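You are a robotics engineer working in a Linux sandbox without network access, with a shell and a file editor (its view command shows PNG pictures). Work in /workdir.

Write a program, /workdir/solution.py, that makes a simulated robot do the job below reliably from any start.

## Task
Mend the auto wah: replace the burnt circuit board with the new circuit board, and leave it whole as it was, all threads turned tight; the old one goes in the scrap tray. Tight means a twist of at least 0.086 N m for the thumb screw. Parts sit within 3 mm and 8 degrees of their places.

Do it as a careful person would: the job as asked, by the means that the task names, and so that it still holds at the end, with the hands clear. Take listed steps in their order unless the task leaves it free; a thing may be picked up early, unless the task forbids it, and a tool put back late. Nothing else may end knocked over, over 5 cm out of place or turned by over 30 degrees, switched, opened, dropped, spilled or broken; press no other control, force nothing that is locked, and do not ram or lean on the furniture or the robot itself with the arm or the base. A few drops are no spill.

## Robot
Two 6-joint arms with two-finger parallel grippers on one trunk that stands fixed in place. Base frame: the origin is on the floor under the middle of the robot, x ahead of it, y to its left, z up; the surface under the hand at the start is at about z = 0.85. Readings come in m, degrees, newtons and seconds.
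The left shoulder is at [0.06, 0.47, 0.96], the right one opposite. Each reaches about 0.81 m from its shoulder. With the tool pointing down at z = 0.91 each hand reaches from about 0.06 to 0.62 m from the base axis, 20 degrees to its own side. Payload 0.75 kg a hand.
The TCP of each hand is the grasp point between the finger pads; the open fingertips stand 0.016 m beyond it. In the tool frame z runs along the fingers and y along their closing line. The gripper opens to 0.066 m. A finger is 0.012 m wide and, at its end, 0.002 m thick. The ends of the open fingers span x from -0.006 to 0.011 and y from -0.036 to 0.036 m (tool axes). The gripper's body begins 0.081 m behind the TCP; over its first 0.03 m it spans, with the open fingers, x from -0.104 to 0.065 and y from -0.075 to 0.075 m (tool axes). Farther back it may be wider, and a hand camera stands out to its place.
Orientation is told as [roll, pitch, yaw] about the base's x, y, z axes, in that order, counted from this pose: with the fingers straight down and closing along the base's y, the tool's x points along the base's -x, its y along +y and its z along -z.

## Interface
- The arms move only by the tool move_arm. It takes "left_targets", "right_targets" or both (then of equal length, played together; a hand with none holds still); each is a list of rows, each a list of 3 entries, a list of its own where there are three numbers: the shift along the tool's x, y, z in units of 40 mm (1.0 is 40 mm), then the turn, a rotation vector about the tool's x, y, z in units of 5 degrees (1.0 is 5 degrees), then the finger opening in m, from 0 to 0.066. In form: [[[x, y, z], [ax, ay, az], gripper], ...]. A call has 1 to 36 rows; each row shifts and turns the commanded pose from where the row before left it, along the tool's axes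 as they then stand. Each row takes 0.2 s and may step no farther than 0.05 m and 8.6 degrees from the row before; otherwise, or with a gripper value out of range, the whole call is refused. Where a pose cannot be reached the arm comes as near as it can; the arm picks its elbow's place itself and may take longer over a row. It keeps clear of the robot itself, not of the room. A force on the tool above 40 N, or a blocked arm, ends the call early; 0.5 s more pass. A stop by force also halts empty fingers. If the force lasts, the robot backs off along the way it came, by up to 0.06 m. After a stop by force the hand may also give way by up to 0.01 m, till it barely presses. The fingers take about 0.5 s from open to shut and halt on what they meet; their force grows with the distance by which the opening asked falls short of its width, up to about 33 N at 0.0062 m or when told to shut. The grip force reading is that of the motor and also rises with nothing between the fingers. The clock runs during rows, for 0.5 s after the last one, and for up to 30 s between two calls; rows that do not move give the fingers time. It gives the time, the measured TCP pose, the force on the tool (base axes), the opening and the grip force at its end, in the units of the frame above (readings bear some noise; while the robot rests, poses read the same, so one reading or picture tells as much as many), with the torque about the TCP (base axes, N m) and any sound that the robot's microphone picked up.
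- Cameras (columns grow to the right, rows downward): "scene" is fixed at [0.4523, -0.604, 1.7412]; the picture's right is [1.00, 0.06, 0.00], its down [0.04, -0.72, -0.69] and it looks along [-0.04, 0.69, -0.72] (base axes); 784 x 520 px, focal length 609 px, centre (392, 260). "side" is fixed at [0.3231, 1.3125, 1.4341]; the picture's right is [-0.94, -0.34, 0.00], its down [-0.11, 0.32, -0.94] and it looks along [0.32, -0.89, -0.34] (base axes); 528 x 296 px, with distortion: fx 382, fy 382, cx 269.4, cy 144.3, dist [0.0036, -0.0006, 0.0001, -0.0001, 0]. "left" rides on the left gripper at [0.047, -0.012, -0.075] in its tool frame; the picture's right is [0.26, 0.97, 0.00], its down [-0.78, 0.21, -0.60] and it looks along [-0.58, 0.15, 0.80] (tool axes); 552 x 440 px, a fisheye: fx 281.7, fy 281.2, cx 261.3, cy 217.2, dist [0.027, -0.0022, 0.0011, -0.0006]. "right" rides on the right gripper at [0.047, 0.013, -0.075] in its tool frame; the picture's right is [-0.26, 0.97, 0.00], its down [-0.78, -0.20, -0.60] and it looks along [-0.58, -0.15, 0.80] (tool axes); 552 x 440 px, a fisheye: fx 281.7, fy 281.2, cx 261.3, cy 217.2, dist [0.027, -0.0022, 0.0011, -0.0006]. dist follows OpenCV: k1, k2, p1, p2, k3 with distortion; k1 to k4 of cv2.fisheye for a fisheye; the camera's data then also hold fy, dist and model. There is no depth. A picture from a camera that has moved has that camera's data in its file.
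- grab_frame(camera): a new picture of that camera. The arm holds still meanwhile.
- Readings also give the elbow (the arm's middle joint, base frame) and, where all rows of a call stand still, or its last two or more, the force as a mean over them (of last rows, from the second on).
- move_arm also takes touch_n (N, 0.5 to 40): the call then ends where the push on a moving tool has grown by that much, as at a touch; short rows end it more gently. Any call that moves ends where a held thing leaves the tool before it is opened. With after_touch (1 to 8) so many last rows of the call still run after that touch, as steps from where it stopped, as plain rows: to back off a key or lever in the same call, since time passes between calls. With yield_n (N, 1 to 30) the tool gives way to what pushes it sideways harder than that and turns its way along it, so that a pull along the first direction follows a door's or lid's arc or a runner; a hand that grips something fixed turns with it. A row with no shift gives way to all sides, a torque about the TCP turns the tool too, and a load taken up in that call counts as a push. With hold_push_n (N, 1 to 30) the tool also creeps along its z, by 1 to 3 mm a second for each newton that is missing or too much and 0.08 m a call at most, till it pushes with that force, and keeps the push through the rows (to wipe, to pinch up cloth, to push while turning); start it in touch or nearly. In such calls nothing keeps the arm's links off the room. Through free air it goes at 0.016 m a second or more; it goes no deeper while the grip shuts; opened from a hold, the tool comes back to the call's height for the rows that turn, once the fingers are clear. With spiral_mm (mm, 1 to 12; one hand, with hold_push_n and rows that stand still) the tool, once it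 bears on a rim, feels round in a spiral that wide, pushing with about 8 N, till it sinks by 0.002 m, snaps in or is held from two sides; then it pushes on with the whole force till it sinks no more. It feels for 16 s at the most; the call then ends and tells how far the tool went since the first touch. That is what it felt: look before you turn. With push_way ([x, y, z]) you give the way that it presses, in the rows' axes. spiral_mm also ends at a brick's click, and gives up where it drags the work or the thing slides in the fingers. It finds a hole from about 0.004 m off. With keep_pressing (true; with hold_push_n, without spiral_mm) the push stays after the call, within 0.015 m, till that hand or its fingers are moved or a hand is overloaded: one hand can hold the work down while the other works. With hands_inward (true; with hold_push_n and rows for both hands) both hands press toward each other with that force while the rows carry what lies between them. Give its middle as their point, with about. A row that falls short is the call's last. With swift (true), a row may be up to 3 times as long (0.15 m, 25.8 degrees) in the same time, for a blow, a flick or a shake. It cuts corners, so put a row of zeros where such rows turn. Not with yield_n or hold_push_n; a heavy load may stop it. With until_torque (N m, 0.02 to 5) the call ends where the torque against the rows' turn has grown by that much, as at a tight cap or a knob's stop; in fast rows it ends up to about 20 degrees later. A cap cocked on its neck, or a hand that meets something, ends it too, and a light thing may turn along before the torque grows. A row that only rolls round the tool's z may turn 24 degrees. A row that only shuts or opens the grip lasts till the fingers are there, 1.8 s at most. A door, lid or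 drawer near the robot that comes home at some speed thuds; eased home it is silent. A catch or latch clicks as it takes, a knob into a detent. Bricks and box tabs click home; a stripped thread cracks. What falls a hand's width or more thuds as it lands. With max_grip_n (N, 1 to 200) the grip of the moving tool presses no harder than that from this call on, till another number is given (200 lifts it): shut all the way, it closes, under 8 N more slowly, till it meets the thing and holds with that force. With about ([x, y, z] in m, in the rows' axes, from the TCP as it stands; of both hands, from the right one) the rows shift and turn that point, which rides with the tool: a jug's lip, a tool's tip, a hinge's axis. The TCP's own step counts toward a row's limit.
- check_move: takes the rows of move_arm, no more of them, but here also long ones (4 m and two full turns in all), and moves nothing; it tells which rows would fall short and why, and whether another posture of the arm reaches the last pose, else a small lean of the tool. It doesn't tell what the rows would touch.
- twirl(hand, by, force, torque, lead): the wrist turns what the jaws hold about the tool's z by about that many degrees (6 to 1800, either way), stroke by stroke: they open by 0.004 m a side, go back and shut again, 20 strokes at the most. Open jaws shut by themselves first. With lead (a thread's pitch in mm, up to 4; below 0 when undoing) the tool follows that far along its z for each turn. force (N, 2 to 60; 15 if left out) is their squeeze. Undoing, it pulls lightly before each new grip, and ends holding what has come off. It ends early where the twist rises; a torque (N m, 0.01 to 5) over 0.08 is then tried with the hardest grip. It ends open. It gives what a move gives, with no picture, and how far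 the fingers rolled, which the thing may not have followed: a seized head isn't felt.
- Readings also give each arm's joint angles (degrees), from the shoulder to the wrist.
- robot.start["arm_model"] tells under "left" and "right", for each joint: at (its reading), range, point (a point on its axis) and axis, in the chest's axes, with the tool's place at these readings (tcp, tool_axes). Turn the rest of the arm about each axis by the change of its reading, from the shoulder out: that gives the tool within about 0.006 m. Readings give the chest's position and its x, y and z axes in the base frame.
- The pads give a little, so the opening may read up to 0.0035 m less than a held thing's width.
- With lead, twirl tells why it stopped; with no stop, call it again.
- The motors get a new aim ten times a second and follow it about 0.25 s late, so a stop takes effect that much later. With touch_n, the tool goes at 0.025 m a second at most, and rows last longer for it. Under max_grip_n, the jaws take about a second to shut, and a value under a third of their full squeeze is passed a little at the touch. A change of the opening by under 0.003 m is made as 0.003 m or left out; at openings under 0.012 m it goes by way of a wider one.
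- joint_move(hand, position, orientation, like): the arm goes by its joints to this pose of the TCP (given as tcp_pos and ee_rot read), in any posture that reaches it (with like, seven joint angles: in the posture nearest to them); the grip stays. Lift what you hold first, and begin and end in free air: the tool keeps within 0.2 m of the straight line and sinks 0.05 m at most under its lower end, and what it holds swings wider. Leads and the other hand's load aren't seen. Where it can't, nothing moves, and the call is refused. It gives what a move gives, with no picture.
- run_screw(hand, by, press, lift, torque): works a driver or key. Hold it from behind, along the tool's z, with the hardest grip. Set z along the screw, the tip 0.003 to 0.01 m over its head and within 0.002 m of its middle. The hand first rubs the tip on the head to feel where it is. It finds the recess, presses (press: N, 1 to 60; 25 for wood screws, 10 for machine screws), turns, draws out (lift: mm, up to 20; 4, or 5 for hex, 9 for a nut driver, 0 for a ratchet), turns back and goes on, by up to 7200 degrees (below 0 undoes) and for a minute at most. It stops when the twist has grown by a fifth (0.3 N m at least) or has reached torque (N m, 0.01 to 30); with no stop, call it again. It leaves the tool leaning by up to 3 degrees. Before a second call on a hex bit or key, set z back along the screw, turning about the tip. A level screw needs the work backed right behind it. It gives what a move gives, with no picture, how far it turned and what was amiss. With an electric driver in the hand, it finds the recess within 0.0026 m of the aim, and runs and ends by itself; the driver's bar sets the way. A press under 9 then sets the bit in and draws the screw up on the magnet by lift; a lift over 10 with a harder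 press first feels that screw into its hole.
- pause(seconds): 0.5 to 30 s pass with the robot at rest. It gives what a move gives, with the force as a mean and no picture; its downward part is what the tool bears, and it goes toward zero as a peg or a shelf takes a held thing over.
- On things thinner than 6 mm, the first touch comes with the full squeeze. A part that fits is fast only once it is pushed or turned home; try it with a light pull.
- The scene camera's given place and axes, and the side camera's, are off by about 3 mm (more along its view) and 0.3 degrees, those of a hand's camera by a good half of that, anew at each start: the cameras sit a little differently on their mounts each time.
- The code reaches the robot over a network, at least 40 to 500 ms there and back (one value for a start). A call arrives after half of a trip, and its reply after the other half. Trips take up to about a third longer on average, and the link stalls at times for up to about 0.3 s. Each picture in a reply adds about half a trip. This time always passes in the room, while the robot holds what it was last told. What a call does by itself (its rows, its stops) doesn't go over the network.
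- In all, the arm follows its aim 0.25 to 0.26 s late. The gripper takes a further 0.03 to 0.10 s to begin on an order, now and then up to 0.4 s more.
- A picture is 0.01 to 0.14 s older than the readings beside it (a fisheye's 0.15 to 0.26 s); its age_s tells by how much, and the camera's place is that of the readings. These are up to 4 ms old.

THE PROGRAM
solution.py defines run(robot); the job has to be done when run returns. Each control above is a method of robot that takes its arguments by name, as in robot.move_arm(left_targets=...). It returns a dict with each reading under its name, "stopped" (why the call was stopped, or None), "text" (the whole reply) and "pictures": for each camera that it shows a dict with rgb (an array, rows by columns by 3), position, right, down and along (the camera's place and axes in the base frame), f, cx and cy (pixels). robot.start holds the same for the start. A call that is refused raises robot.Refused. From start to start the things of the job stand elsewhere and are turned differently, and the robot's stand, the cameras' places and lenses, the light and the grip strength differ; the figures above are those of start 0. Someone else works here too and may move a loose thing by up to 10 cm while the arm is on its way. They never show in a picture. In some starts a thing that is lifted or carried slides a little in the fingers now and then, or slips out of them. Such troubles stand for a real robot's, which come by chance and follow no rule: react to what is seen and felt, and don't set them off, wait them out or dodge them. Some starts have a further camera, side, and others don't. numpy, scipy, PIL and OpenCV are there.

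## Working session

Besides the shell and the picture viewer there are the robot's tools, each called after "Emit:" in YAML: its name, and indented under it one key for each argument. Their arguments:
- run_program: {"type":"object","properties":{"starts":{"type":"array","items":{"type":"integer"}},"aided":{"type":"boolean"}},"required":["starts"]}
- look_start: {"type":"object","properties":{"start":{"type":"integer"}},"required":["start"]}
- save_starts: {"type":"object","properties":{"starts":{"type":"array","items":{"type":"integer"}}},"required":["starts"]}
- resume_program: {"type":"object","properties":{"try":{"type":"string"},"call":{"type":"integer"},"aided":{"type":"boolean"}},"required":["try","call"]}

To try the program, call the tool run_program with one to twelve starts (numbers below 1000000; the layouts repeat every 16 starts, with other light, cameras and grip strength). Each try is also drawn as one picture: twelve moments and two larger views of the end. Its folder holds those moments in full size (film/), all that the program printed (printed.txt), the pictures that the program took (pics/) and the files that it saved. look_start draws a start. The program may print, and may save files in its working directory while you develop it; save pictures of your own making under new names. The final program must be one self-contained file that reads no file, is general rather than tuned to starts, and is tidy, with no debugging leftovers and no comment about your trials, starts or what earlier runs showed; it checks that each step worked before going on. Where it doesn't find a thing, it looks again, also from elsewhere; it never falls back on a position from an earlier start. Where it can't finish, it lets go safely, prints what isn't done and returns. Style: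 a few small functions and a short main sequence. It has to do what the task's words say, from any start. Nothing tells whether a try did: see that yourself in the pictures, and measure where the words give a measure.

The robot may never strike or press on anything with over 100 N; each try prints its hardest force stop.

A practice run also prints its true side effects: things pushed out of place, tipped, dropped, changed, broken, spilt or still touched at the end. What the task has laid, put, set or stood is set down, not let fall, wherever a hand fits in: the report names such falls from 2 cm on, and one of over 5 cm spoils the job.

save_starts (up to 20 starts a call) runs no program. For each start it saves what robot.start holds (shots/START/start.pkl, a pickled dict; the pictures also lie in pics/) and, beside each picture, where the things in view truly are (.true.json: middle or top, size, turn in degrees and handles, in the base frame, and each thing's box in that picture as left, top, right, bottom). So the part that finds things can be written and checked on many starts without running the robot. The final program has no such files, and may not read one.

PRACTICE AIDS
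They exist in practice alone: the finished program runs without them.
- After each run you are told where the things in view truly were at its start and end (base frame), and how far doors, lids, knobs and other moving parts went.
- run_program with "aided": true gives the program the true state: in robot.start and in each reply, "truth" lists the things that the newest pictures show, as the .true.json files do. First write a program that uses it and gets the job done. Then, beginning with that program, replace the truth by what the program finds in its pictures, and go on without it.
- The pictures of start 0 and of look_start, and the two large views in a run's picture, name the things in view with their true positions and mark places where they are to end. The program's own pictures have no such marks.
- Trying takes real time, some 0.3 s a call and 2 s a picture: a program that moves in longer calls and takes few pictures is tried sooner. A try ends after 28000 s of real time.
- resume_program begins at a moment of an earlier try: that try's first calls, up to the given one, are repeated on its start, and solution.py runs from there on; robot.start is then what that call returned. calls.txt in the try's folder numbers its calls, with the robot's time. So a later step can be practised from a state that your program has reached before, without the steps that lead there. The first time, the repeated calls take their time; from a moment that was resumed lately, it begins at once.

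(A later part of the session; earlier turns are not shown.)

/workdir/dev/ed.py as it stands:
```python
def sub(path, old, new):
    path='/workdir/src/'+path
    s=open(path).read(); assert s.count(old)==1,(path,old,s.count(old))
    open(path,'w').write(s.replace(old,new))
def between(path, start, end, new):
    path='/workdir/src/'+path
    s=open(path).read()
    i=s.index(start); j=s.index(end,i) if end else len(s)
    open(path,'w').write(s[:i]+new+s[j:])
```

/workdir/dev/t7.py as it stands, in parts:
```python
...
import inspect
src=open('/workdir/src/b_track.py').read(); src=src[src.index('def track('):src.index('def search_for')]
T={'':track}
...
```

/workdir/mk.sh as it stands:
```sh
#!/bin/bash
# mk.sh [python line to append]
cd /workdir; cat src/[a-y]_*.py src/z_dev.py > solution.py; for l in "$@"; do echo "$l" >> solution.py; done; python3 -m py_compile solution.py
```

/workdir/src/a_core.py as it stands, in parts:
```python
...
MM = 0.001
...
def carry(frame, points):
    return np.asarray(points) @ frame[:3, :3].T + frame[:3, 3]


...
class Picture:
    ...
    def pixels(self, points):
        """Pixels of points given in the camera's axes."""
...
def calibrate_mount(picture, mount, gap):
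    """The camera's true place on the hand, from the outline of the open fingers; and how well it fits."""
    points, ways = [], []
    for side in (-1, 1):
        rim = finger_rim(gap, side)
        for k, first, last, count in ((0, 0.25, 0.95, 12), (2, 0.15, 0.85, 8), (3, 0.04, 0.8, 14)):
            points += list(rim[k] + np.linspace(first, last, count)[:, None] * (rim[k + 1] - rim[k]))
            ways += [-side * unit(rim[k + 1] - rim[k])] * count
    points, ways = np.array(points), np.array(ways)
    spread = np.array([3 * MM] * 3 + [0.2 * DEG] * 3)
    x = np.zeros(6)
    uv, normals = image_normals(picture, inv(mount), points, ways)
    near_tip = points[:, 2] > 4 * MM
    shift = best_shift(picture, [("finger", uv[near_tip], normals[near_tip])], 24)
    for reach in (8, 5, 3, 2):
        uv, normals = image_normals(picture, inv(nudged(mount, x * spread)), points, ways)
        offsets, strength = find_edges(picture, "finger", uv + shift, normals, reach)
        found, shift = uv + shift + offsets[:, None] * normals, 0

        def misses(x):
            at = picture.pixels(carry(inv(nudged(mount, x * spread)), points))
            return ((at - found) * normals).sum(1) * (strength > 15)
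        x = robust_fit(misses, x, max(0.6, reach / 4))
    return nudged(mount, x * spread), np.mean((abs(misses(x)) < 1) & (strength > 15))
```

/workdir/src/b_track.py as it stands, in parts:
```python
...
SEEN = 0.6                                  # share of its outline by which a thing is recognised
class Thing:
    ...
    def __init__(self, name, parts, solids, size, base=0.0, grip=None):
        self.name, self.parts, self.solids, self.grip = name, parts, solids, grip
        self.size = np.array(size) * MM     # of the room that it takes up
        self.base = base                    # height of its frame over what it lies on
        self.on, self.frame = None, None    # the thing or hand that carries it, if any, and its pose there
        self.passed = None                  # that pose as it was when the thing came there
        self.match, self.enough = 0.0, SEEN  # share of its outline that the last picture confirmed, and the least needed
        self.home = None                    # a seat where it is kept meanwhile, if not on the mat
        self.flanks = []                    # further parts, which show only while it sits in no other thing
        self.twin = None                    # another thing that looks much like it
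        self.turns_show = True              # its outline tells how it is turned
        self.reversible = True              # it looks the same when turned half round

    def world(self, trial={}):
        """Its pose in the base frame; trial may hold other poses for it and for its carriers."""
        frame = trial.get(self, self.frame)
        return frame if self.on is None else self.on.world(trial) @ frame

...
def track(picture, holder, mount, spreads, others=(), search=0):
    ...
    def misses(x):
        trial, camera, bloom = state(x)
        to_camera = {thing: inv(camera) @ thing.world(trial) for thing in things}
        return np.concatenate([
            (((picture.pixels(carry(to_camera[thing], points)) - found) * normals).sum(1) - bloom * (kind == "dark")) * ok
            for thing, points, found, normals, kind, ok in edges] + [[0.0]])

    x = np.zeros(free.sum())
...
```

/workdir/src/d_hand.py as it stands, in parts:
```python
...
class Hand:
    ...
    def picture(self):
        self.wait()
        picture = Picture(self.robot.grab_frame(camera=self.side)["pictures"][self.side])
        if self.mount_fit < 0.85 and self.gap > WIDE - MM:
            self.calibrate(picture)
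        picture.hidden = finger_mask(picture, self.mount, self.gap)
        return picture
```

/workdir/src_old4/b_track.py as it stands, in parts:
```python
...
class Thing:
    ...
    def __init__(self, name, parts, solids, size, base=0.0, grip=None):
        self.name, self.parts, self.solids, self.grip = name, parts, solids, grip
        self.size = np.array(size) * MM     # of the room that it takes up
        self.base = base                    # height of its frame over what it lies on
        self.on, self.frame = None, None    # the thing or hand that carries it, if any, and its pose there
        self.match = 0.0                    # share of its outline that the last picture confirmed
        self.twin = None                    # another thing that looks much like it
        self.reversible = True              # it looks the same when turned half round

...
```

```bash
cd /workdir; cat src/f_moves.py src/g_job.py src/z_dev.py
```

```text
# ---------------------------------------------------------------- picking and placing

# Where to aim, off a seat's middle and in thirds of its leeway, one time after another until a thing goes in.
OFFSETS = [(0, 0), (0, 0), (1, 0), (-1, 0), (0, 1), (0, -1), (1, 1), (-1, -1), (1, -1), (-1, 1), (2, 0), (-2, 0)]


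def drawn_back(tool):
    """The pose from which the camera sees at travel height what it would see from tool."""
    return tool @ pose((0, 0, (TRAVEL - tool[2, 3]) / tool[2, 2]))


def visit(bench, hand, thing, tool):
    """Fly over a thing, as for a pose of the tool, and look at it; if it isn't there, search for it."""
    bench.use(hand)
    hand.opening, hand.error = WIDE, hand.anchor
    hand.fly(drawn_back(tool))
    spreads = bench.context(thing)
    if thing.root() is not bench.case:
        spreads[thing.root()] = LYING
    if not bench.look(hand, spreads, search=40):
        missing = thing if any(other.seen for other in spreads) else thing.root()
        bench.find(missing, missing.world(), 0.13, hand)
        raise Trouble(f"the {missing.name} was not where it had been")


def hover(bench, hand, goal, thing):
    """Steer to goal(), which each picture of a thing makes more exact; tells whether that was seen."""
    for _ in range(3):
        hand.settle(goal())
        seen = bench.look(hand, bench.context(thing)) or bench.look(hand, bench.context(thing), search=10)
        if hand.is_at(goal(), 2.5 * MM):
            break
    return seen


def pick(bench, hand, thing, grip):
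    def goal(height=0):
        return raised(thing.world() @ grip, height)

    hand.opening = thing.grip.opening
    hand.shift(goal(35 * MM))
    seen = hover(bench, hand, lambda: goal(22 * MM), thing)
    if not (seen and hand.glide(goal(12 * MM)) and bench.look(hand, bench.context(thing))):
        raise Trouble(f"the {thing.name} has shifted")
    if not hand.glide(goal(), 3 * TOUCH):
        raise Trouble(f"the fingers don't get down to the {thing.name}")
    hand.grip(thing)
    thing.pass_to(hand)
    hand.shift(raised(hand.tool, 14 * MM), 3 * MM)
    hand.rise()


def pass_gate(bench, hand, seat, goal, gate, offset):
    """Take the held thing down past a height at which it can get caught; tells whether the way was free."""
    hand.glide(goal(gate + 11 * MM, offset))
    bench.look(hand, bench.context(seat.on))
    hand.glide(goal(gate + 2 * MM, offset))
    return hand.glide(goal(gate - 3.5 * MM, offset), TOUCH)


def insert(bench, hand, thing, seat, goal):
    """Lower the held thing until it is seen to sit; where it gets caught, lift it and aim a little aside."""
    for offset in np.array(OFFSETS) * seat.leeway / 3:
        hand.rise()
        hover(bench, hand, lambda: goal(seat.gates[0] + 22 * MM), seat.on)
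        if not thing.seen:
            raise Trouble(f"the {thing.name} has slipped in the fingers")
        if all(pass_gate(bench, hand, seat, goal, gate, offset) for gate in seat.gates):
            hand.touch_down()
            bench.look(hand, bench.context(seat.on))
            debug_print("   DOWN at", (-hand.miss(goal()) / U).round(1), seat.fits(thing))  # DEV
            if seat.fits(thing, seat.slide):
                return
        debug_print("   CAUGHT", thing.name, offset / MM, (-hand.miss(goal()) / U).round(1))  # DEV
        debug_truth(bench, thing)  # DEV
    raise Trouble(f"the {thing.name} doesn't go home")


def put(bench, hand, thing, seat, frame):
    """Set the held thing on a seat or on the mat, and see where it lies afterwards."""
    def goal(height=0, offset=(0, 0)):
        return pose((*offset, height)) @ (frame if seat is None else seat.on.world() @ frame) @ inv(thing.frame)

    hand.fly(goal())
    bench.look(hand, {})
    if seat:
        insert(bench, hand, thing, seat, goal)
    else:
        hand.settle(goal(22 * MM), 3 * MM)
        hand.glide(goal(8 * MM))
        hand.touch_down()
        debug_print("   DOWN at", (-hand.miss(goal()) / U).round(1))  # DEV
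    hand.release(thing.grip.opening)
    thing.on, thing.frame = seat and seat.on, frame
    hand.shift(raised(hand.tool, 25 * MM), 5 * MM)
    hand.opening = WIDE
    hand.shift(raised(hand.tool, 10 * MM))
    if not bench.look(hand, {**bench.context(thing), thing: UNSURE if seat else LYING}, search=16):
        bench.find(thing, thing.world(), 0.13, hand)
    if seat and seat.fits(thing):
        thing.on, thing.frame = seat.on, frame
    debug_truth(bench, thing)  # DEV


def move(bench, thing, seat=None):
    """Take a thing one stage on its way to a seat, or to the mat; tells whether it got through that stage."""
    hand, grip, seat, frame = bench.plan(thing, seat)
    elsewhere = seat and seat.on.root() is not thing.root()
    if elsewhere:                           # the empty hand goes there first, to learn how its readings are off
        visit(bench, hand, seat.on, seat.on.world() @ frame @ grip)
        hover(bench, hand, lambda: raised(seat.on.world() @ frame @ grip, seat.gates[0] + 15 * MM), seat.on)
    error, planned = hand.error, thing.world()
    visit(bench, hand, thing, planned @ grip)
    if (abs(step_to(thing.world(), planned)) > spread(15, 15, 8, 8)).any():
        return False
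    pick(bench, hand, thing, grip)
    if elsewhere:
        hand.error = error
    put(bench, hand, thing, seat, frame)
    return True


def bring(bench, thing, seat):
    return seat.holds(thing) or (move(bench, thing, seat) and seat.holds(thing))


def let_go(bench):
    """After a mishap: set down what a hand still holds, or else note where it fell and free the fingers."""
    for hand in bench.hands:
        thing = bench.load(hand)
        if hand.opening and not thing:
            continue
        hand.wait()
        if thing and not hand.opening and abs(hand.gap - thing.grip.width) < 3 * MM:
            put(bench, hand, thing, *bench.place_for(hand, thing))
            continue
        if thing:
            thing.on, thing.frame = None, flat(*thing.world()[:2, 3], TABLE + thing.base, yaw_of(thing.world()))
        hand.release(min(hand.gap + 8 * MM, WIDE))
        hand.rise()
        if thing:
            bench.find(thing, thing.frame, 0.13, hand)


# ---------------------------------------------------------------- the thumb screws

def head_grip(screw, yaw, height=0):
    return upright(carry(screw.world(), (0, 0, 3.5 * MM + TIP + height)), yaw)


def go_to_screw(bench, screw):
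    """Bring the nearer hand over a screw, with its fingers a little wider than the head."""
    hand = min(bench.hands, key=lambda h: norm(h.arm(head_grip(screw, 0))))
    visit(bench, hand, screw, head_grip(screw, 0))
    hand.opening = screw.grip.opening
    if not hover(bench, hand, lambda: head_grip(screw, 0, 14 * MM), screw):
        raise Trouble("a thumb screw has shifted")
    return hand


def take_head(bench, hand, screw, roll):
    """Wind the wrist back to this angle and grip the head; tells how high that stands over its seat."""
    hand.wind(roll)
    if not hover(bench, hand, lambda: head_grip(screw, heading(hand.tool), 11 * MM), screw):
        raise Trouble("a thumb screw has shifted")
    hand.glide(head_grip(screw, heading(hand.tool)))
    hand.grip(screw)
    return screw.frame[2, 3] - SCREW_SEATS[0][2, 3]


def undo(bench, screw):
    """Turn a screw back until it has risen out of its thread."""
    hand, heights = go_to_screw(bench, screw), []
    while len(heights) < 14:
        heights.append(take_head(bench, hand, screw, -ROLL))
        hand.send(hand.rolls(hand.aim, ROLL))
        debug_reply(hand, "turned %.1f" % (heights[-1] / MM))  # DEV
        hand.release(screw.grip.opening)
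        if len(heights) >= 8 and min(heights[-4:]) > THREAD / 2:
            return True
    raise Trouble("a thumb screw doesn't come loose")


def tighten(bench, screw):
    """Turn a screw in until its head is down and, twice running, it won't follow a twist well over the one asked for."""
    hand, refusals = go_to_screw(bench, screw), 0
    for twist in [0.15] * 13 + [0.11] * 5:  # fingers that slip on the head before the first still reach the second
        height = take_head(bench, hand, screw, ROLL)
        hand.send(hand.rolls(raised(hand.aim, -1.5 * MM), -ROLL, 9.5 * DEG), until_torque=twist)
        debug_reply(hand, "turned %.1f by %.0f" % (height / MM, (ROLL - hand.rolled(hand.tool)) / DEG))  # DEV
        refusals = refusals + 1 if height < THREAD / 2 and hand.rolled(hand.tool) > ROLL - 30 * DEG else 0
        hand.release(screw.grip.opening)
        if refusals == 2:
            debug_truth(bench, screw)  # DEV
            return True
    raise Trouble("a thumb screw doesn't get tight")


# ---------------------------------------------------------------- the job

def survey(bench):
    """Find the pedal, the new board and the tray, and show the pedal to each hand that can work at it."""
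    bench.find(bench.case, flat(0.38, 0.05, 0), 0.25)
    for thing in (bench.new, bench.tray):
        bench.find(thing, flat(0.38, bench.case.frame[1, 3] - 0.15, 0), 0.25)
    view, doubt = upright(bench.case.frame[:3, 3], 0), spread(15, 0, 0, 0.5)
    for hand in sorted(bench.hands, key=lambda h: norm(h.arm(view))):
        if np.isfinite(hand.strain(bench.case.frame @ bench.plate.grip.tools)).any():
            bench.use(hand)
            hand.fly(view)
            if not bench.look(hand, {bench.plate: FIXED, bench.case: doubt}, search=50):
                raise Trouble("the pedal was not recognised from close by")
            doubt = FIXED
    return True


def open_pedal(bench):
    if not move(bench, bench.plate):
        return False
    bench.old.on, bench.old.frame = bench.case, BOARD_SEAT
    bench.battery.on, bench.battery.frame = bench.old, BATTERY_SEAT
    return True


def steps(bench):
    """What to do, in order; each function tells whether it saw its step done."""
    in_tray = Seat(bench.tray, [flat(0, 0, TRAY_FLOOR, yaw * DEG) for yaw in (0, 15, -15, 90, -90, 180, 165, -165)],
                   [12], leeway=18)
    on_pins = Seat(bench.case, [BOARD_SEAT], [24, 8])
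    in_pocket = Seat(bench.new, [BATTERY_SEAT], [6.5])
    on_case = Seat(bench.case, [np.eye(4)], [4.5])
    in_holes = [Seat(bench.plate, [raised(seat, THREAD)], [8], leeway=3) for seat in SCREW_SEATS]
    first, second = bench.screws
    return [
        ("find the things", survey),
        ("undo the first screw", undo, first),
        ("put the first screw in the rack", bring, first, first.home),
        ("undo the second screw", undo, second),
        ("put the second screw in the rack", bring, second, second.home),
        ("take off the back plate", open_pedal),
        ("take out the battery", move, bench.battery),
        ("take out the burnt board", move, bench.old, in_tray),
        ("fit the new board", bring, bench.new, on_pins),
        ("put the battery back", bring, bench.battery, in_pocket),
        ("put the back plate on", bring, bench.plate, on_case),
        ("put the first screw back", bring, first, in_holes[0]),
        ("put the second screw back", bring, second, in_holes[1]),
        ("tighten the first screw", tighten, first),
        ("tighten the second screw", tighten, second),
        ("put the burnt board in the scrap tray", bring, bench.old, in_tray),
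    ]


def attempt(bench, step, *things, tries=8):
    """Try a step until it is done, each time with empty hands."""
    for _ in range(tries):
        try:
            let_go(bench)
            if step(bench, *things):
                return True
        except (Trouble, bench.robot.Refused) as trouble:
            print(f"Setback: {trouble}.")
            debug_trouble(bench, trouble)  # DEV
    return False


def withdraw(bench):
    bench.use(None)
    return True


def run(robot):
    robot = Proxy(robot)  # DEV
    bench = Bench(robot)
    to_do = steps(bench)
    debug_resume(bench, to_do)  # DEV
    while to_do and attempt(bench, *to_do[0][1:]):
        to_do.pop(0)
        if debug_step(bench, to_do): break  # DEV
    attempt(bench, withdraw)
    print("Not done: " + ", ".join(step[0] for step in to_do) + "." if to_do else "The auto wah is mended.")
    debug_truth(bench)  # DEV


import pickle, os, copy, sys
np.set_printoptions(precision=4, suppress=True, linewidth=200)
DBG = dict(n=0, quiet=False, last=None, call=0)
RESUME = None   # (run folder, call)
STOP = None
_Picture_init = Picture.__init__
def _init(self, data):
    _Picture_init(self, data); self.data = data
Picture.__init__ = _init
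U = spread(1, 1, 1, 1)
def debug_print(*a):
    if DBG['quiet']: return
    if 'log' not in DBG: DBG['log'] = open('log.txt', 'w')
    print(*a, file=DBG['log'], flush=True)
def debug_reply(hand, tag):
    l = hand.reply; h = hand.side
    ex = [x for x in l['text'].split('\n') if not x.startswith(('left_', 'right_', 'chest', 'clock', 'left joints', 'right joints', 'stops so far'))]
    if ex or tag != 'send':
        debug_print('#%d' % DBG['call'], tag, h, 't=%.1f' % l['clock'], 'tool', hand.tool[:3, 3], l[h + '_ee_rot'], 'F', l[h + '_wrist_force'], 'T', l[h + '_ft_torque'], 'gap', l[h + '_finger_gap'], l[h + '_grip_force'], ' | '.join(ex))
def debug_miss(hand, goal, before, turns, slope, touching):
    debug_print('   miss', (hand.miss(goal) / U).round(1), 'bias', (hand.bias / U).round(1), 'touch' if touching else '')
    with open('moves.pkl', 'ab') as f:
        pickle.dump(dict(side=hand.side, call=DBG['call'], before=before, read=hand.read, aim=hand.aim, turns=turns, slope=slope, slope2=hand.jacobian(), touching=touching,
                         bias=hand.bias.copy(), miss=hand.miss(goal), joints=hand.joints, shoulder=hand.shoulder, F=hand.reply[hand.side + '_wrist_force']), f)
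def debug_glide(hand, trace, slack):
    debug_print('   glide' + ('!' if slack < 0.012 else ''), ' '.join('%.1f,%.1f,%.1f/%.1f' % (*(m[:3] / MM), lag / MM) for m, lag in trace), 'rot', (trace[-1][0][3:] / DEG).round(1))
def _state(bench):
    ids = {x: k for k, x in enumerate(bench.things + bench.hands)}
    return dict(things=[(ids.get(t.on), t.frame) for t in bench.things], passed=[t.passed for t in bench.things],
                hands=[{k: v for k, v in vars(h).items() if k not in ('robot', 'rest')} for h in bench.hands])
def _restore(bench, state):
    every = bench.things + bench.hands
    for t, (on, frame) in zip(bench.things, state['things']): t.on, t.frame = None if on is None else every[on], frame
    for t, f in zip(bench.things, state.get('passed', ())): t.passed = f
    for h, d in zip(bench.hands, state['hands']): vars(h).update(d)
def debug_shot(hand, picture, spreads=(), search=0, tag=''):
    bench = DBG['bench']
    d = dict(pic=_pack(dict(pictures=dict(p=picture.data)))['pictures']['p'], cam=hand.side, tag=tag or DBG.get('step', ''), state=_state(bench),
             spreads=[(bench.things.index(t), s) for t, s in dict(spreads).items()], truth=DBG.get('truth'), search=search, call=DBG['call'])
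    DBG['last'] = d; DBG['lastpic'] = picture; DBG['dump'] = bool(spreads)
    DBG['n'] += 1; pickle.dump(d, open('shot%03d.pkl' % DBG['n'], 'wb'))
    if not spreads: debug_print('   SHOT', DBG['n'], '#%d' % DBG['call'], hand.side)
def debug_fit(picture, edges, close):
    picture.fit = [(e[2], e[5], c) for e, c in zip(edges, close)]
    if DBG.get('lastpic') is picture:
        DBG['last']['fit'] = picture.fit
        pickle.dump(DBG['last'], open('shot%03d.pkl' % DBG['n'], 'wb'))
def _show(t):
    f = t.frame
    if isinstance(t.on, Hand): f = pose(turn=POINT_DOWN) @ f
    r = Rotation.from_matrix(f[:3, :3]).as_euler('xyz', degrees=True)
    return '%s %.2f %s %s' % (t.name.split()[-1], t.match, (f[:3, 3] / MM).round(1).tolist(), r.round(1).tolist())
def debug_look(hand, spreads):
    debug_print('   LOOK', DBG['n'], '#%d' % DBG['call'], hand.side, (hand.error / U).round(1), ' | '.join(_show(t) for t in spreads))
def debug_plan(bench, thing, hand, grip, goal, cost):
    g = thing.grip.tools[grip]
    debug_print('   PLAN', thing.name, bench.hands[hand].side, 'yaw', round(heading(g) / DEG), 'lean', round(np.arcsin((spin((0, 0, -heading(g))) @ g[:3, 2])[0]) / DEG),
                'to', goal[0] and goal[0].on.name, goal[1][:3, 3], round(yaw_of(goal[1]) / DEG), 'cost %.2f' % cost)
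def debug_truth(bench, thing=None):
    if 'truth' not in bench.robot.start: return
    for t in bench.robot.grab_frame(camera='scene')['truth']:
        names = ('board', 'blue batt', 'plate', 'screw', 'pedal case', 'scrap') if thing is None else (thing.name.split()[0].replace('battery', 'blue batt'), 'pedal case')
        if any(n in t['name'] for n in names) and 'centre' in t:
            debug_print('   TRUE', t['name'], t['centre'], t['yaw'], t['tilt'], t['foot_top_z'])
def debug_step(bench, to_do):
    DBG['step'] = to_do[0][0] if to_do else 'end'
    clock = max(h.reply['clock'] for h in bench.hands)
    debug_print('=== STEP', DBG['step'], '#%d' % DBG['call'], 't=%.0f' % clock)
    pickle.dump((len(to_do), DBG['n'], _state(bench)), open('ckpt%04d.pkl' % DBG['call'], 'wb'))
    DBG['to_do'] = to_do
    return STOP is not None and STOP in DBG['step']
def debug_trouble(bench, trouble):
    debug_print('!!! TROUBLE', trouble, '#%d' % DBG['call'], 't=%.0f' % max(h.reply['clock'] for h in bench.hands))
    debug_truth(bench)
    if 'to_do' in DBG: pickle.dump((len(DBG['to_do']), DBG['n'], _state(bench)), open('ckpt%04d.pkl' % DBG['call'], 'wb'))
    DBG['troubles'] = DBG.get('troubles', 0) + 1
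    if DBG['troubles'] > MAX_TROUBLES: raise SystemError('too many troubles')
MAX_TROUBLES = 8
def debug_resume(bench, to_do):
    DBG['bench'] = bench
    if RESUME:
        left, DBG['n'], state = pickle.load(open('/workdir/runs/%s/ckpt%04d.pkl' % RESUME, 'rb'))
        _restore(bench, state); del to_do[:len(to_do) - left]; DBG['call'] = RESUME[1]
    DBG['to_do'] = to_do
def _pack(r):
    r = dict(r)
    if r.get('pictures'):
        r['pictures'] = {c: {**p, 'rgb': cv2.imencode('.png', p['rgb'])[1]} for c, p in r['pictures'].items()}
    return r
class Proxy:
    def __init__(self, robot):
        self.robot = robot; self.Refused = robot.Refused
        self.start = pickle.load(open('/workdir/runs/%s/start.pkl' % RESUME[0], 'rb')) if RESUME else robot.start
        pickle.dump(self.start, open('start.pkl', 'wb'))
    def __getattr__(self, name):
        def call(**k):
            DBG['call'] += 1
            r = getattr(self.robot, name)(**k)
            if r.get('truth'): DBG['truth'] = r['truth']
            return r
        return call
```

```bash
cd /workdir; ./mk.sh "RESUME=('027_start45',419)"; ls runs/027_start45/ckpt*; cat dev/sum.sh
```

```text
runs/027_start45/ckpt0011.pkl
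runs/027_start45/ckpt0095.pkl
runs/027_start45/ckpt0156.pkl
runs/027_start45/ckpt0266.pkl
runs/027_start45/ckpt0325.pkl
runs/027_start45/ckpt0372.pkl
runs/027_start45/ckpt0419.pkl
runs/027_start45/ckpt0486.pkl
runs/027_start45/ckpt0487.pkl
runs/027_start45/ckpt0488.pkl
runs/027_start45/ckpt0489.pkl
runs/027_start45/ckpt0490.pkl
runs/027_start45/ckpt0491.pkl
runs/027_start45/ckpt0492.pkl
#!/bin/bash
# sum.sh NNN : short account of a batch
for d in /workdir/runs/$1_*; do echo "--- $(basename $d)"
awk '/STEP/{s=$3" "$4" "$5" "$6" "$7; gsub(/the /,"",s); sub(/ #.*/,"",s)} /TROUBLE|CAUGHT/{x=$0; sub(/^ */,"",x); gsub(/  */," ",x); sub(/; the commanded pose is now the measured one/,"",x); print "   " s ": " substr(x,1,150)}' $d/log.txt | head -${2:-12}
grep -E "STEP (undo|tighten)|turned" $d/log.txt | awk '/STEP/{printf " | "; next} {if ($4=="by") printf "%s ", ($5>=329?".":$5); else printf "%s ", $3}'; echo
done
```

Emit:
resume_program:
  try: "027_start45"
  call: 419
  aided: true

```text
start 45: the program ran to its end; ended at 1714 s after 670 calls; force stops 0; side effects: none; picture: runs/028_start45/film.png
truly, at the start (base frame, m): new circuit board middle [0.334, -0.168, 0.859], turned 92.0 degrees; back plate middle [0.41, -0.03, 0.912], turned -90.0 degrees; thumb screw middle [0.41, 0.021, 0.91], turned -90.0 degrees; thumb screw middle [0.41, -0.081, 0.91], turned -90.0 degrees; wah scrap top [0.497, -0.212, 0.854], turned -78.0 degrees; wah pedal case middle [0.41, -0.03, 0.883], turned -90.0 degrees; scrap tray middle [0.497, -0.212, 0.864], turned -78.0 degrees; nine-volt battery middle [0.635, -0.165, 0.874], turned -117.0 degrees; nine-volt battery middle [0.65, -0.07, 0.874], turned -98.0 degrees; test button middle [0.664, 0.062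, 0.887], slid to -0.0 (shut 0.0, open 0.004)
truly, at the end (base frame, m): new circuit board middle [0.41, -0.03, 0.893], turned -89.0 degrees; back plate middle [0.41, -0.03, 0.912], turned -89.0 degrees; thumb screw middle [0.409, 0.021, 0.91], turned 4.0 degrees; thumb screw middle [0.411, -0.081, 0.91], turned -41.0 degrees; burnt circuit board middle [0.499, -0.212, 0.863], turned -77.0 degrees; wah scrap top [0.498, -0.212, 0.854], turned -78.0 degrees; scrap tray middle [0.498, -0.212, 0.864], turned -78.0 degrees; guitar pick middle [0.612, 0.33, 0.851], turned -16.0 degrees; guitar pick middle [0.596, 0.277, 0.851], turned 21.0 degrees; jack socket middle [0.676, 0.38, 0.883], turned -90.0 degrees; old tone pot middle [0.674, 0.32, 0.875], turned -90.0 degrees; soldering jig middle [0.68, 0.35, 0.865], turned -90.0 degrees; tip tinner tin lid middle [0.64, 0.23, 0.865], turned -90.0 degrees; tip tinner tin middle [0.64, 0.23, 0.857], turned -90.0 degrees
truly, parts that move: test button slides from 0 (shut) to 4 (open) mm: -0 at the start, -0 to -0 on the way, -0 at the end
Setback: the fingers don't get down to the back plate.
The auto wah is mended.
```

```bash
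cd /workdir; bash dev/sum.sh 028; sed -n 1,70p runs/028_start45/log.txt | cut -c1-220; grep -n -B14 -A25 "TROUBLE" runs/028_start45/log.txt | cut -c1-260
```

```text
--- 028_start45
   fit new board: CAUGHT new board [0. 0.] [ 3.2 1.8 8.8 1.8 -1.5 -0. ]
   put back plate on: !!! TROUBLE the fingers don't get down to the back plate #687 t=1028
 | . . . . . . 89 126 4 5  | . . . . . . 213 21 3 
   mount left [ 0.0483 -0.0122 -0.0756] 0.9558823529411765
   mount right [ 0.0476  0.0117 -0.0756] 0.9558823529411765
   PLAN burnt board right yaw 75 lean 8 to scrap tray [0.    0.    0.004] 0 cost 0.61
   miss [ 0.3  0.1  0.6 -0.  -0.1 -0.1] bias [ 0.4  1.7  1.5  0.1 -0.1 -0.1] 
   miss [-0.6 -0.7  0.   0.  -0.  -0.1] bias [ 0.2  1.5  1.5  0.1 -0.1 -0.1] 
   LOOK 51 #424 right [ 1.6 -0.3 -1.9 -3.4  0.4  0.3] tray 0.96 [498.6, -210.2, 850.0] [0.0, 0.0, 10.7]
   miss [ 0.4 -2.1 -0.6 -0.3  0.  -0.2] bias [ 0.4  0.5  1.3 -0.  -0.1 -0.2] 
   miss [ 1.2  1.8  1.4  0.7 -0.2  0.2] bias [ 0.8  1.3  1.8  0.2 -0.3 -0.1] 
   miss [ 0.6 -0.6  0.6  0.1 -0.1 -0.2] bias [ 0.9  1.1  2.   0.1 -0.4 -0.2] 
   LOOK 52 #429 right [ 1.5 -0.4 -2.4 -3.4  0.5  0.6] tray 0.98 [498.6, -210.2, 850.0] [0.0, 0.0, 10.7]
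   miss [ 0.8 -0.5  4.3  0.2 -0.5 -0.3] bias [ 1.1  0.9  4.6  0.2 -0.6 -0.3] 
   miss [-1.8 -0.8  2.   0.   0.1  0.1] bias [ 0.3  0.6  5.5  0.2 -0.6 -0.2] 
   LOOK 53 #434 right [ 1.6  0.1 -2.1 -3.3 -0.3  1.2] board 0.94 [0.1, -0.2, -24.0] [0.0, 0.0, 0.3] | case 0.97 [406.9, -25.1, 908.0] [0.0, 0.0, -0.0]
   miss [ 1.1  0.5 -2.2  0.1  0.2 -0.1] bias [ 0.7  0.8  4.5  0.2 -0.5 -0.3] 
   miss [ 0.2  0.3  0.3  0.1  0.4 -0.1] bias [ 0.8  0.9  4.6  0.2 -0.5 -0.3] 
   LOOK 54 #438 right [ 0.9  0.1 -2.3 -3.3 -0.4  1.4] board 0.89 [0.2, -0.2, -24.0] [0.0, 0.0, 0.2] | case 0.96 [406.9, -25.1, 908.0] [0.0, 0.0, -0.0]
   glide 0.8,0.4,-8.7/0.0 -0.7,0.7,-6.6/0.5 -1.4,-0.3,-5.6/2.4 0.2,-0.4,-0.5/0.3 rot [0.2 0.9 0.1]
   LOOK 55 #443 right [ 0.9 -0.2 -2.3 -3.3 -0.5  1.5] board 0.90 [0.2, -0.2, -24.0] [0.0, 0.0, 0.2] | case 0.99 [406.9, -25.1, 908.0] [0.0, 0.0, -0.0]
   glide 0.4,-0.0,-12.0/0.0 0.5,0.4,-8.8/-0.3 0.3,0.2,-7.3/0.9 -0.5,-0.8,-5.5/1.9 0.7,0.5,0.9/-1.5 rot [0.4 1.  0.1]
#448 gripped right t=705.0 tool [ 0.4063 -0.0009  0.9049] [0.2, -10.9, 73.4] F [3.1, 3.2, 4.2] T [-0.16, 0.35, 0.02] gap 0.0185 33.4 
   miss [-0.5 -0.2  1.2 -0.   0.2  0.3] bias [ 0.7  0.8  5.   0.2 -0.4 -0.2] 
   miss [ 0.  -0.1  1.   0.  -0.  -0.1] bias [ 0.7  0.8  5.3  0.2 -0.4 -0.2] 
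   miss [-0.6  0.5 -8.4 -0.5  0.7  0.3] bias [ 0.6  1.   0.8 -0.1 -0.  -0.1] 
   SHOT 56 #454 right
   load board 0.91 [-26.3, -6.6, -17.5] [-7.4, 3.1, -74.8] [0.91]
   miss [-0.  -0.7 -1.  -0.1  0.1 -0.3] bias [ 0.6  0.8  0.5 -0.1 -0.  -0.2] 
   miss [ 0.1  0.4 -4.1 -0.1  0.4  0. ] bias [ 0.6  0.9 -1.9 -0.1  0.2 -0.2] 
   load board 0.88 [-26.3, -6.7, -17.3] [-7.2, 2.8, -74.8] [0.88]
   LOOK 57 #458 right [ 1.7 -0.7 -2.3 -3.4  0.5  0.7] tray 0.98 [498.6, -210.2, 850.0] [0.0, 0.0, 10.7]
   glide -0.1,0.5,-14.8/0.0 -0.5,0.1,-12.9/1.0 -0.6,0.2,-10.0/1.1 0.7,-0.4,-7.4/1.5 -0.1,-0.9,-3.4/0.3 1.2,-0.2,0.8/-0.9 rot [-0.3  0.5 -0.1]
   load board 0.88 [-26.3, -6.6, -17.4] [-7.2, 2.7, -74.9] [0.88]
   LOOK 58 #465 right [ 1.7 -0.7 -2.2 -3.3  0.5  0.8] tray 1.00 [498.6, -210.2, 850.0] [0.0, 0.0, 10.7]
   glide 1.5,-0.0,-7.7/0.0 1.0,0.1,-5.3/0.2 0.9,-0.3,-1.8/-0.8 0.2,0.4,0.3/-1.4 rot [-0.3  0.3 -0.2]
   glide! 0.2,0.4,-5.2/0.0 -0.7,-0.3,-3.9/0.7 -1.6,-0.7,-2.6/1.6 -1.3,-0.3,-0.5/1.7 rot [-0.4  0.7 -0.3]
   glide! 0.0,0.0,-20.0/0.0 0.4,0.0,-17.8/0.5 0.1,-0.1,-15.2/0.4 0.4,0.3,-12.2/0.1 0.1,0.1,-11.5/1.9 -0.5,-0.5,-11.3/4.4 -1.5,-1.1,-11.2/7.0 rot [-0.6  0.4  0.1]
   load board 0.86 [-26.5, -6.4, -16.8] [-8.4, 3.5, -75.5] [0.86]
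   LOOK 59 #479 right [ 1.7 -0.7 -2.2 -3.3  0.5  0.8] tray 0.00 [498.6, -210.2, 850.0] [0.0, 0.0, 10.7]
   DOWN at [ 2.9  1.4  0.3 -0.2 -0.6 -0.3] True
   miss [ 1.1  0.1  8.2  0.3 -0.8 -0. ] bias [ 0.9  0.9  2.6  0.  -0.3 -0.2] 
   miss [ 0.   1.2  3.5  0.4 -0.1 -0. ] bias [ 0.9  1.3  4.5  0.2 -0.4 -0.2] 
   LOOK 60 #484 right [ 1.4 -1.1 -2.2 -3.1  0.6  1. ] board 0.93 [1.5, -0.1, 4.6] [-0.2, -0.2, 0.6] | tray 0.97 [498.6, -210.2, 850.0] [0.0, 0.0, 10.7]
   TRUE burnt circuit board [0.499, -0.212, 0.863] -77.0 0 [0.854, 0.872]
   TRUE wah pedal case [0.409, -0.031, 0.883] -90.0 0 [0.858, 0.908]
=== STEP fit the new board #485 t=753
   PLAN new board right yaw 75 lean 8 to case [ 0.     0.    -0.024] 0 cost 0.65
   miss [-0.1 -0.4  1.9 -0.  -0.1 -0.1] bias [ 0.9  1.2  5.3  0.2 -0.4 -0.3] 
   miss [-1.4 -0.8  1.2  0.   0.   0. ] bias [ 0.3  0.9  5.7  0.2 -0.4 -0.3] 
   LOOK 61 #490 right [ 1.4 -0.2 -2.4 -3.1 -0.3  1.2] case 1.00 [406.9, -25.1, 908.0] [0.0, 0.0, -0.0]
   miss [-0.5 -0.2 -3.6 -0.4  0.4  0.2] bias [ 0.2  0.9  3.8  0.  -0.3 -0.2] 
   LOOK 62 #493 right [ 1.3 -0.1 -2.3 -3.2 -0.3  1.4] case 1.00 [406.9, -25.1, 908.0] [0.0, 0.0, -0.0]
   miss [-0.9 -0.7  1.5  0.1  0.1  0. ] bias [-0.2  0.7  4.4  0.1 -0.2 -0.2] 
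   miss [ 0.1  0.4  1.1 -0.   0.   0.1] bias [-0.1  0.8  4.8  0.1 -0.2 -0.1] 
   LOOK 63 #498 right [ 1.3 -0.9  0.2 -3.4 -0.   1.8] board 0.86 [331.4, -161.1, 850.0] [0.0, 0.0, -177.8]
   miss [-0.2  0.4 -4.9 -0.2  0.2 -0. ] bias [-0.2  0.9  1.5  0.  -0.2 -0.1] 
   miss [ 0.3  0.6 -1.3 -0.2  0.2  0.1] bias [-0.   1.2  1.1 -0.  -0.1 -0.1] 
   LOOK 64 #502 right [ 1.6 -0.9  0.5 -3.4  0.1  2.3] board 0.82 [331.4, -161.1, 850.0] [0.0, 0.0, -177.8]
   glide 0.2,0.8,-10.9/0.0 0.6,-0.4,-8.4/0.1 0.6,-0.4,-5.2/-0.1 -0.5,0.4,-2.4/-0.0 -0.3,0.5,0.3/-0.3 rot [-0.4 -0.2 -0. ]
   LOOK 65 #508 right [ 1.4 -0.8  0.5 -3.3  0.2  2.4] board 0.80 [331.4, -161.1, 850.0] [0.0, 0.0, -177.8]
   glide 0.1,0.5,-11.3/0.0 0.0,0.1,-9.0/0.5 -0.5,-0.3,-6.0/0.5 -0.2,-0.3,-3.4/0.9 -0.1,0.0,0.1/0.4 rot [-0.4 -0.3 -0.1]
#513 gripped right t=797.0 tool [ 0.3321 -0.1861  0.8718] [-1.1, -4.5, -105.2] F [-2.8, -3.0, 2.6] T [0.24, -0.28, 0.07] gap 0.0185 33.0 
   miss [ 1.6  1.5  0.6  0.6 -0.4  0.2] bias [ 0.6  1.7  1.2  0.3 -0.3 -0.1] 
   miss [ 0.5  0.8  1.3 -0.1  0.1 -0. ] bias [ 0.7  2.   1.7  0.3 -0.3 -0.1] 
   miss [-1.2 -1.4  0.5  0.   0.   0. ] bias [ 0.2  1.4  1.9  0.3 -0.3 -0.1] 
   SHOT 66 #519 right
   load board 0.86 [-27.3, -6.3, -18.2] [-7.5, 2.4, -75.8] [0.86]
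   miss [-0.5  1.8  5.9  0.1 -0.1  0.1] bias [ 0.1  2.2  6.3  0.3 -0.3 -0.1] 
   load board 0.88 [-27.4, -6.2, -18.1] [-7.5, 2.7, -75.8] [0.88]
   LOOK 67 #522 right [ 1.2 -0.1 -2.5 -3.1 -0.3  1.4] case 1.00 [406.9, -25.1, 908.0] [0.0, 0.0, -0.0]
   glide -0.3,1.8,-5.1/0.0 0.2,0.9,-5.3/2.9 0.2,0.3,-5.6/5.7 -1.0,-1.0,-6.1/9.1 -0.6,-1.1,0.4/5.6 rot [-0.4 -0.1  0.2]
   load board 0.82 [-27.4, -6.3, -18.0] [-7.4, 2.5, -75.7] [0.82]
151-   miss [-0.4 -0.2 -1.5 -0.1  0.1  0.1] bias [ 0.3  1.   3.7 -0.  -0.3 -0.1] 
152-   miss [-0.2 -0.2 -4.1 -0.3  0.2 -0. ] bias [ 0.3  0.9  1.3 -0.1 -0.2 -0.1] 
153-   LOOK 86 #662 right [ 3.3 -1.4  0.  -3.4 -1.1  1. ] case 0.96 [406.9, -25.1, 908.0] [0.0, 0.0, -0.0]
154-   miss [-1.6  0.9  0.9  0.1  0.3  0.3] bias [-0.3  1.2  1.6 -0.1 -0.1  0. ] 
155-   LOOK 87 #665 right [ 3.  -0.9  0.4 -3.4 -1.1  1. ] case 0.95 [406.9, -25.1, 908.0] [0.0, 0.0, -0.0]
156-   miss [ 0.4  0.1  3.8  0.5 -0.3  0.1] bias [-0.2  1.2  3.8  0.1 -0.2  0.1] 
157-   miss [0.4 0.  1.9 0.  0.  0. ] bias [-0.1  1.2  4.6  0.1 -0.2  0.1] 
158-   LOOK 88 #670 right [ 3.  -2.7 -4.7 -3.3 -1.1  1.1] plate 0.98 [344.9, 118.6, 853.0] [0.0, 0.0, 90.1]
159-   miss [ 1.  -2.1 -1.5 -0.3  0.3 -0.2] bias [ 0.3  0.1  4.  -0.  -0.1 -0. ] 
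160-   miss [ 0.7  0.7  4.3  0.6  0.3 -0.2] bias [ 0.5  0.3  6.6  0.1 -0.2 -0.1] 
161-   LOOK 89 #674 right [ 3.3 -3.6 -4.8 -3.1 -1.   1.3] plate 0.95 [344.9, 118.6, 853.0] [0.0, 0.0, 90.1]
162-   glide -0.2,2.0,-4.8/0.0 -1.4,2.6,-0.0/-2.2 rot [ 0.6  0.6 -0. ]
163-   LOOK 90 #677 right [ 3.2 -3.5 -4.5 -3.1 -0.9  1.3] plate 0.92 [344.9, 118.6, 853.0] [0.0, 0.0, 90.1]
164-   glide -1.3,2.3,-12.7/0.0 -1.0,1.6,-13.0/3.0 -1.2,1.2,-12.5/5.3 -1.4,0.2,-12.8/8.5 0.2,-0.7,-9.7/8.4 0.4,-0.5,-5.4/7.1 0.8,0.5,-1.0/5.7 0.9,0.5,-1.1/6.4 0.9,-0.1,-2.5/8.4 -0.2,0.0,-3.0/11.3 -1.2,-1.3,-3.9/15.1 rot [-0.5  1.  -0. ]
165:!!! TROUBLE the fingers don't get down to the back plate #687 t=1028
166-   TRUE new circuit board [0.41, -0.03, 0.893] -90.0 0 [0.884, 0.902]
167-   TRUE blue battery [0.41, -0.046, 0.894] -89.0 0 [0.886, 0.903]
168-   TRUE back plate [0.345, 0.116, 0.857] 0.0 0 [0.85, 0.864]
169-   TRUE thumb screw [0.335, -0.008, 0.865] 28.0 0 [0.854, 0.876]
170-   TRUE thumb screw [0.335, -0.051, 0.865] -2.0 0 [0.854, 0.876]
171-   TRUE burnt circuit board [0.499, -0.212, 0.863] -77.0 0 [0.854, 0.872]
172-   TRUE wah pedal case [0.41, -0.03, 0.883] -90.0 0 [0.858, 0.908]
173-   TRUE scrap tray [0.498, -0.212, 0.864] -78.0 0 [0.85, 0.878]
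174-   PLAN back plate right yaw 0 lean 20 to case [0. 0. 0.] 0 cost 3.80
175-   miss [-1.4  0.1 -5.1  0.   0.3  0. ] bias [-0.   0.3  3.2  0.1 -0.1 -0.1] 
176-   miss [ -0.9  -1.9 -11.3  -0.8   0.5  -0.2] bias [-0.3 -0.4 -1.3 -0.3  0.1 -0.1] 
177-   LOOK 91 #693 right [ 3.2 -1.2  0.2 -3.4 -1.1  1. ] case 0.98 [406.9, -25.1, 908.0] [0.0, 0.0, -0.0]
178-   miss [ 0.5  0.9  3.2  0.2 -0.1 -0. ] bias [-0.1 -0.1  0.3 -0.2  0.1 -0.1] 
179-   LOOK 92 #696 right [ 2.9 -0.8 -0.1 -3.5 -1.   1.1] case 0.94 [406.9, -25.1, 908.0] [0.0, 0.0, -0.0]
180-   miss [-0.1  0.6  4.9  0.6 -0.2  0.1] bias [-0.2 -0.   3.6  0.   0.  -0.1] 
181-   miss [-0.3  0.1 -3.3  0.1  0.   0.2] bias [-0.3 -0.   1.8  0.1  0.  -0. ] 
182-   LOOK 93 #701 right [ 2.8 -2.3 -4.4 -3.3 -0.9  0.9] plate 0.96 [344.7, 119.2, 853.0] [0.0, 0.0, 89.7]
183-   miss [-0.2  0.5  1.2 -0.3  0.1 -0.1] bias [-0.3  0.2  2.2 -0.1  0.  -0. ] 
184-   miss [ 0.4  1.   3.2  0.1 -0.3  0.1] bias [-0.2  0.5  3.8  0.   0.  -0. ] 
185-   LOOK 94 #705 right [ 2.9 -2.9 -4.9 -3.2 -0.9  1. ] plate 0.94 [344.7, 119.2, 853.0] [0.0, 0.0, 89.7]
186-   glide 0.5,1.7,-5.8/0.0 0.2,1.7,-4.4/1.1 -0.3,0.4,-3.5/2.7 -0.6,0.1,0.0/2.0 rot [-0.3 -0.1  0.1]
187-   LOOK 95 #710 right [ 2.8 -2.9 -4.8 -3.1 -0.9  1.1] plate 0.92 [344.7, 119.2, 853.0] [0.0, 0.0, 89.7]
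188-   glide -0.5,0.1,-11.2/0.0 -0.7,-0.3,-9.4/1.2 0.2,1.2,-1.7/-3.5 0.8,1.2,0.9/-4.9 rot [ 0.2 -0.5 -0.1]
189-#714 gripped right t=1068.4 tool [0.3445 0.1081 0.8746] [1.5, -23.3, 88.0] F [9.4, 16.5, 6.6] T [-0.44, 0.19, 0.13] gap 0.0354 33.4 
190-   miss [-0.1  0.8  1.4  0.2 -0.   0. ] bias [-0.3  0.8  4.4  0.1  0.  -0. ] 
```

View /workdir/runs/028_start45/film.png

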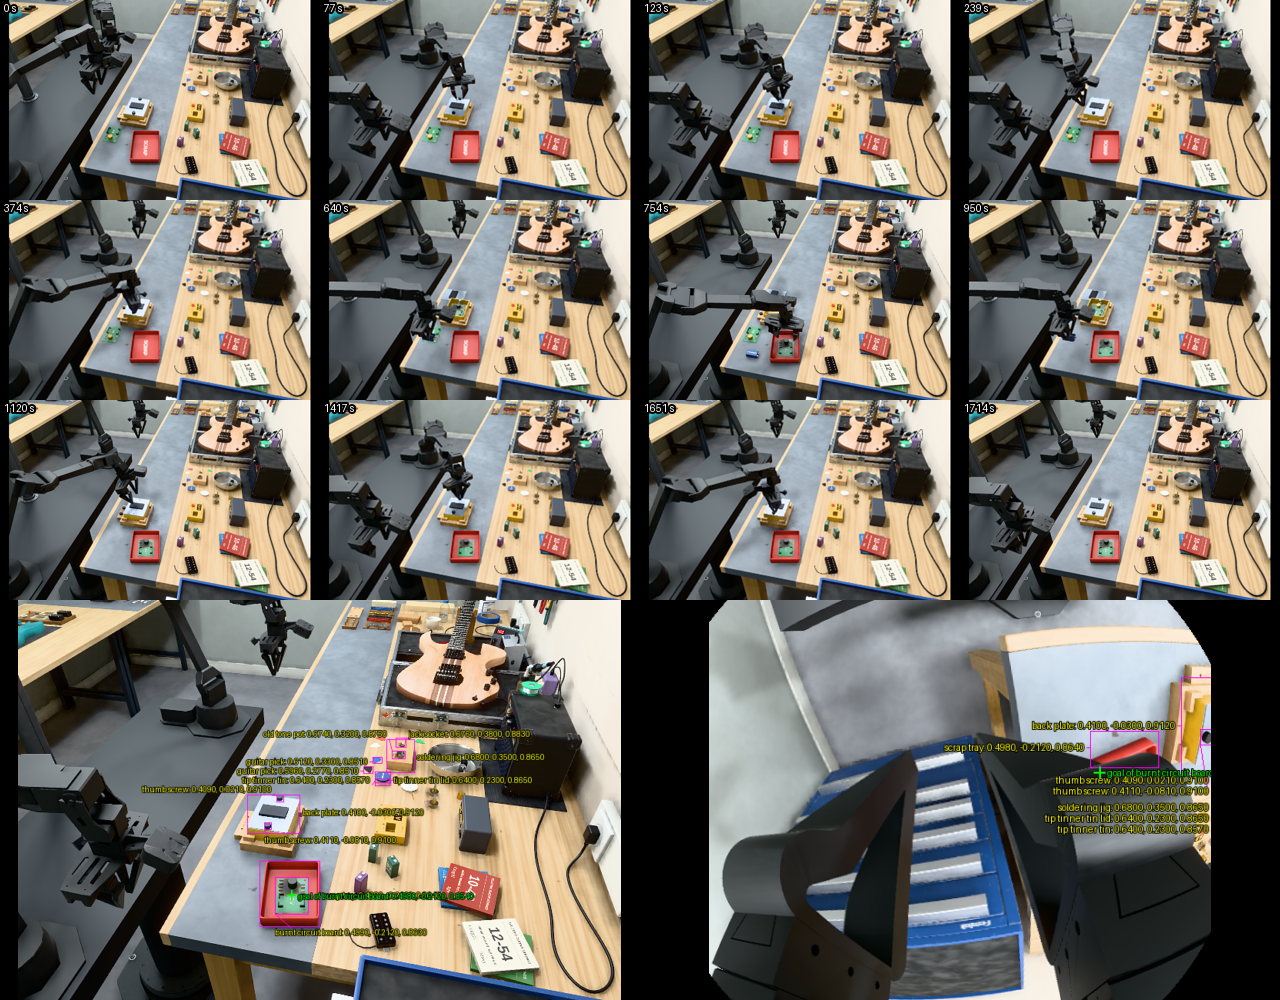

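```bash
cd /workdir; cat > mkfinal.sh <<'E'
#!/bin/bash
cd /workdir; cat src/[a-y]_*.py | grep -v '# DEV$' > solution.py; python3 -m py_compile solution.py
E
chmod +x mkfinal.sh; ./mkfinal.sh; wc -l solution.py; grep -n -i "debug\|DEV\|truth\|pickle\|open(" solution.py; awk 'length>120{print FILENAME":"NR": "length}' solution.py
python3 -m pyflakes solution.py 2>&1 | head; python3 - <<'E'
import ast,re,collections
src=open('/workdir/solution.py').read(); t=ast.parse(src)
defs=set()
for n in ast.walk(t):
    if isinstance(n,(ast.FunctionDef,ast.ClassDef)): defs.add(n.name)
    if isinstance(n,ast.Name) and isinstance(n.ctx,ast.Store): defs.add(n.id)
    if isinstance(n,ast.Attribute) and isinstance(n.ctx,ast.Store): defs.add(n.attr)
    if isinstance(n,ast.arg): defs.add(n.arg)
used=set()
for n in ast.walk(t):
    if isinstance(n,ast.Name) and isinstance(n.ctx,ast.Load): used.add(n.id)
    if isinstance(n,ast.Attribute) and isinstance(n.ctx,ast.Load): used.add(n.attr)
print('unused', defs-used)
import builtins
names={n.id for n in ast.walk(t) if isinstance(n,ast.Name) and isinstance(n.ctx,ast.Load)}
print('undefined', names-defs-set(dir(builtins))-{'np','cv2','Rotation'})
print(sorted(((n.end_lineno-n.lineno+1,n.name) for n in ast.walk(t) if isinstance(n,ast.FunctionDef)),reverse=True)[:12])
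E
```

```text
1169 solution.py
solution.py:273: 121
solution.py:366: 122
solution.py:1079: 121
python3.13: No module named pyflakes
unused {'run', '__init__', '_'}
undefined {'trouble'}
[(43, 'track'), (28, 'likely_poses'), (27, 'steps'), (24, 'calibrate_mount'), (23, 'look'), (22, 'put'), (19, 'plan'), (19, 'free_spots'), (17, 'visible_outline'), (17, 'send'), (17, 'search_for'), (17, 'fly')]
```

```bash
cd /workdir; python3 - <<'E'
exec(open('/workdir/dev/ed.py').read())
sub('b_track.py', "self.match, self.enough = 0.0, SEEN  # share of its outline that the last picture confirmed, and the least needed\n",
 "self.match = 0.0                    # share of its outline that the last picture confirmed\n        self.enough = SEEN                  # and the share that counts as seen\n")
sub('b_track.py', """        return np.concatenate([
            (((picture.pixels(carry(to_camera[thing], points)) - found) * normals).sum(1) - bloom * (kind == "dark")) * ok
            for thing, points, found, normals, kind, ok in edges] + [[0.0]])
""", """        parts = []
        for thing, points, found, normals, kind, clear in edges:
            miss = ((picture.pixels(carry(to_camera[thing], points)) - found) * normals).sum(1)
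            parts.append((miss - bloom * (kind == "dark")) * clear)
        return np.concatenate([*parts, [0.0]])
""")
sub('f_moves.py', '''"""Turn a screw in until its head is down and, twice running, it won't follow a twist well over the one asked for."""''',
 '''"""Turn a screw in until its head is down and, twice running, it withstands more twist than is asked for."""''')
sub('b_track.py', """    def world(self, trial={}):
        \"\"\"Its pose in the base frame; trial may hold other poses for it and for its carriers.\"\"\"
        frame = trial.get(self, self.frame)""", """    def world(self, trial=()):
        \"\"\"Its pose in the base frame; trial may hold other poses for it and for its carriers.\"\"\"
        frame = trial[self] if self in trial else self.frame""")
sub('d_hand.py', """    def world(self, trial={}):
        return trial.get(self, self.tool)""", """    def world(self, trial=()):
        return trial[self] if self in trial else self.tool""")
s=open('/workdir/src/a_core.py').read()
s=s.replace("spread = np.array([3 * MM] * 3","doubt = np.array([3 * MM] * 3").replace("x * spread","x * doubt")
open('/workdir/src/a_core.py','w').write(s)
E
./mkfinal.sh; awk 'length>120{print FILENAME":"NR": "length}' solution.py; grep -n "doubt" src/a_core.py; cp solution.py dev/final_v1.py
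```

```text
236:    doubt = np.array([3 * MM] * 3 + [0.2 * DEG] * 3)
242:        uv, normals = image_normals(picture, inv(nudged(mount, x * doubt)), points, ways)
247:            at = picture.pixels(carry(inv(nudged(mount, x * doubt)), points))
250:    return nudged(mount, x * doubt), np.mean((abs(misses(x)) < 1) & (strength > 15))
```

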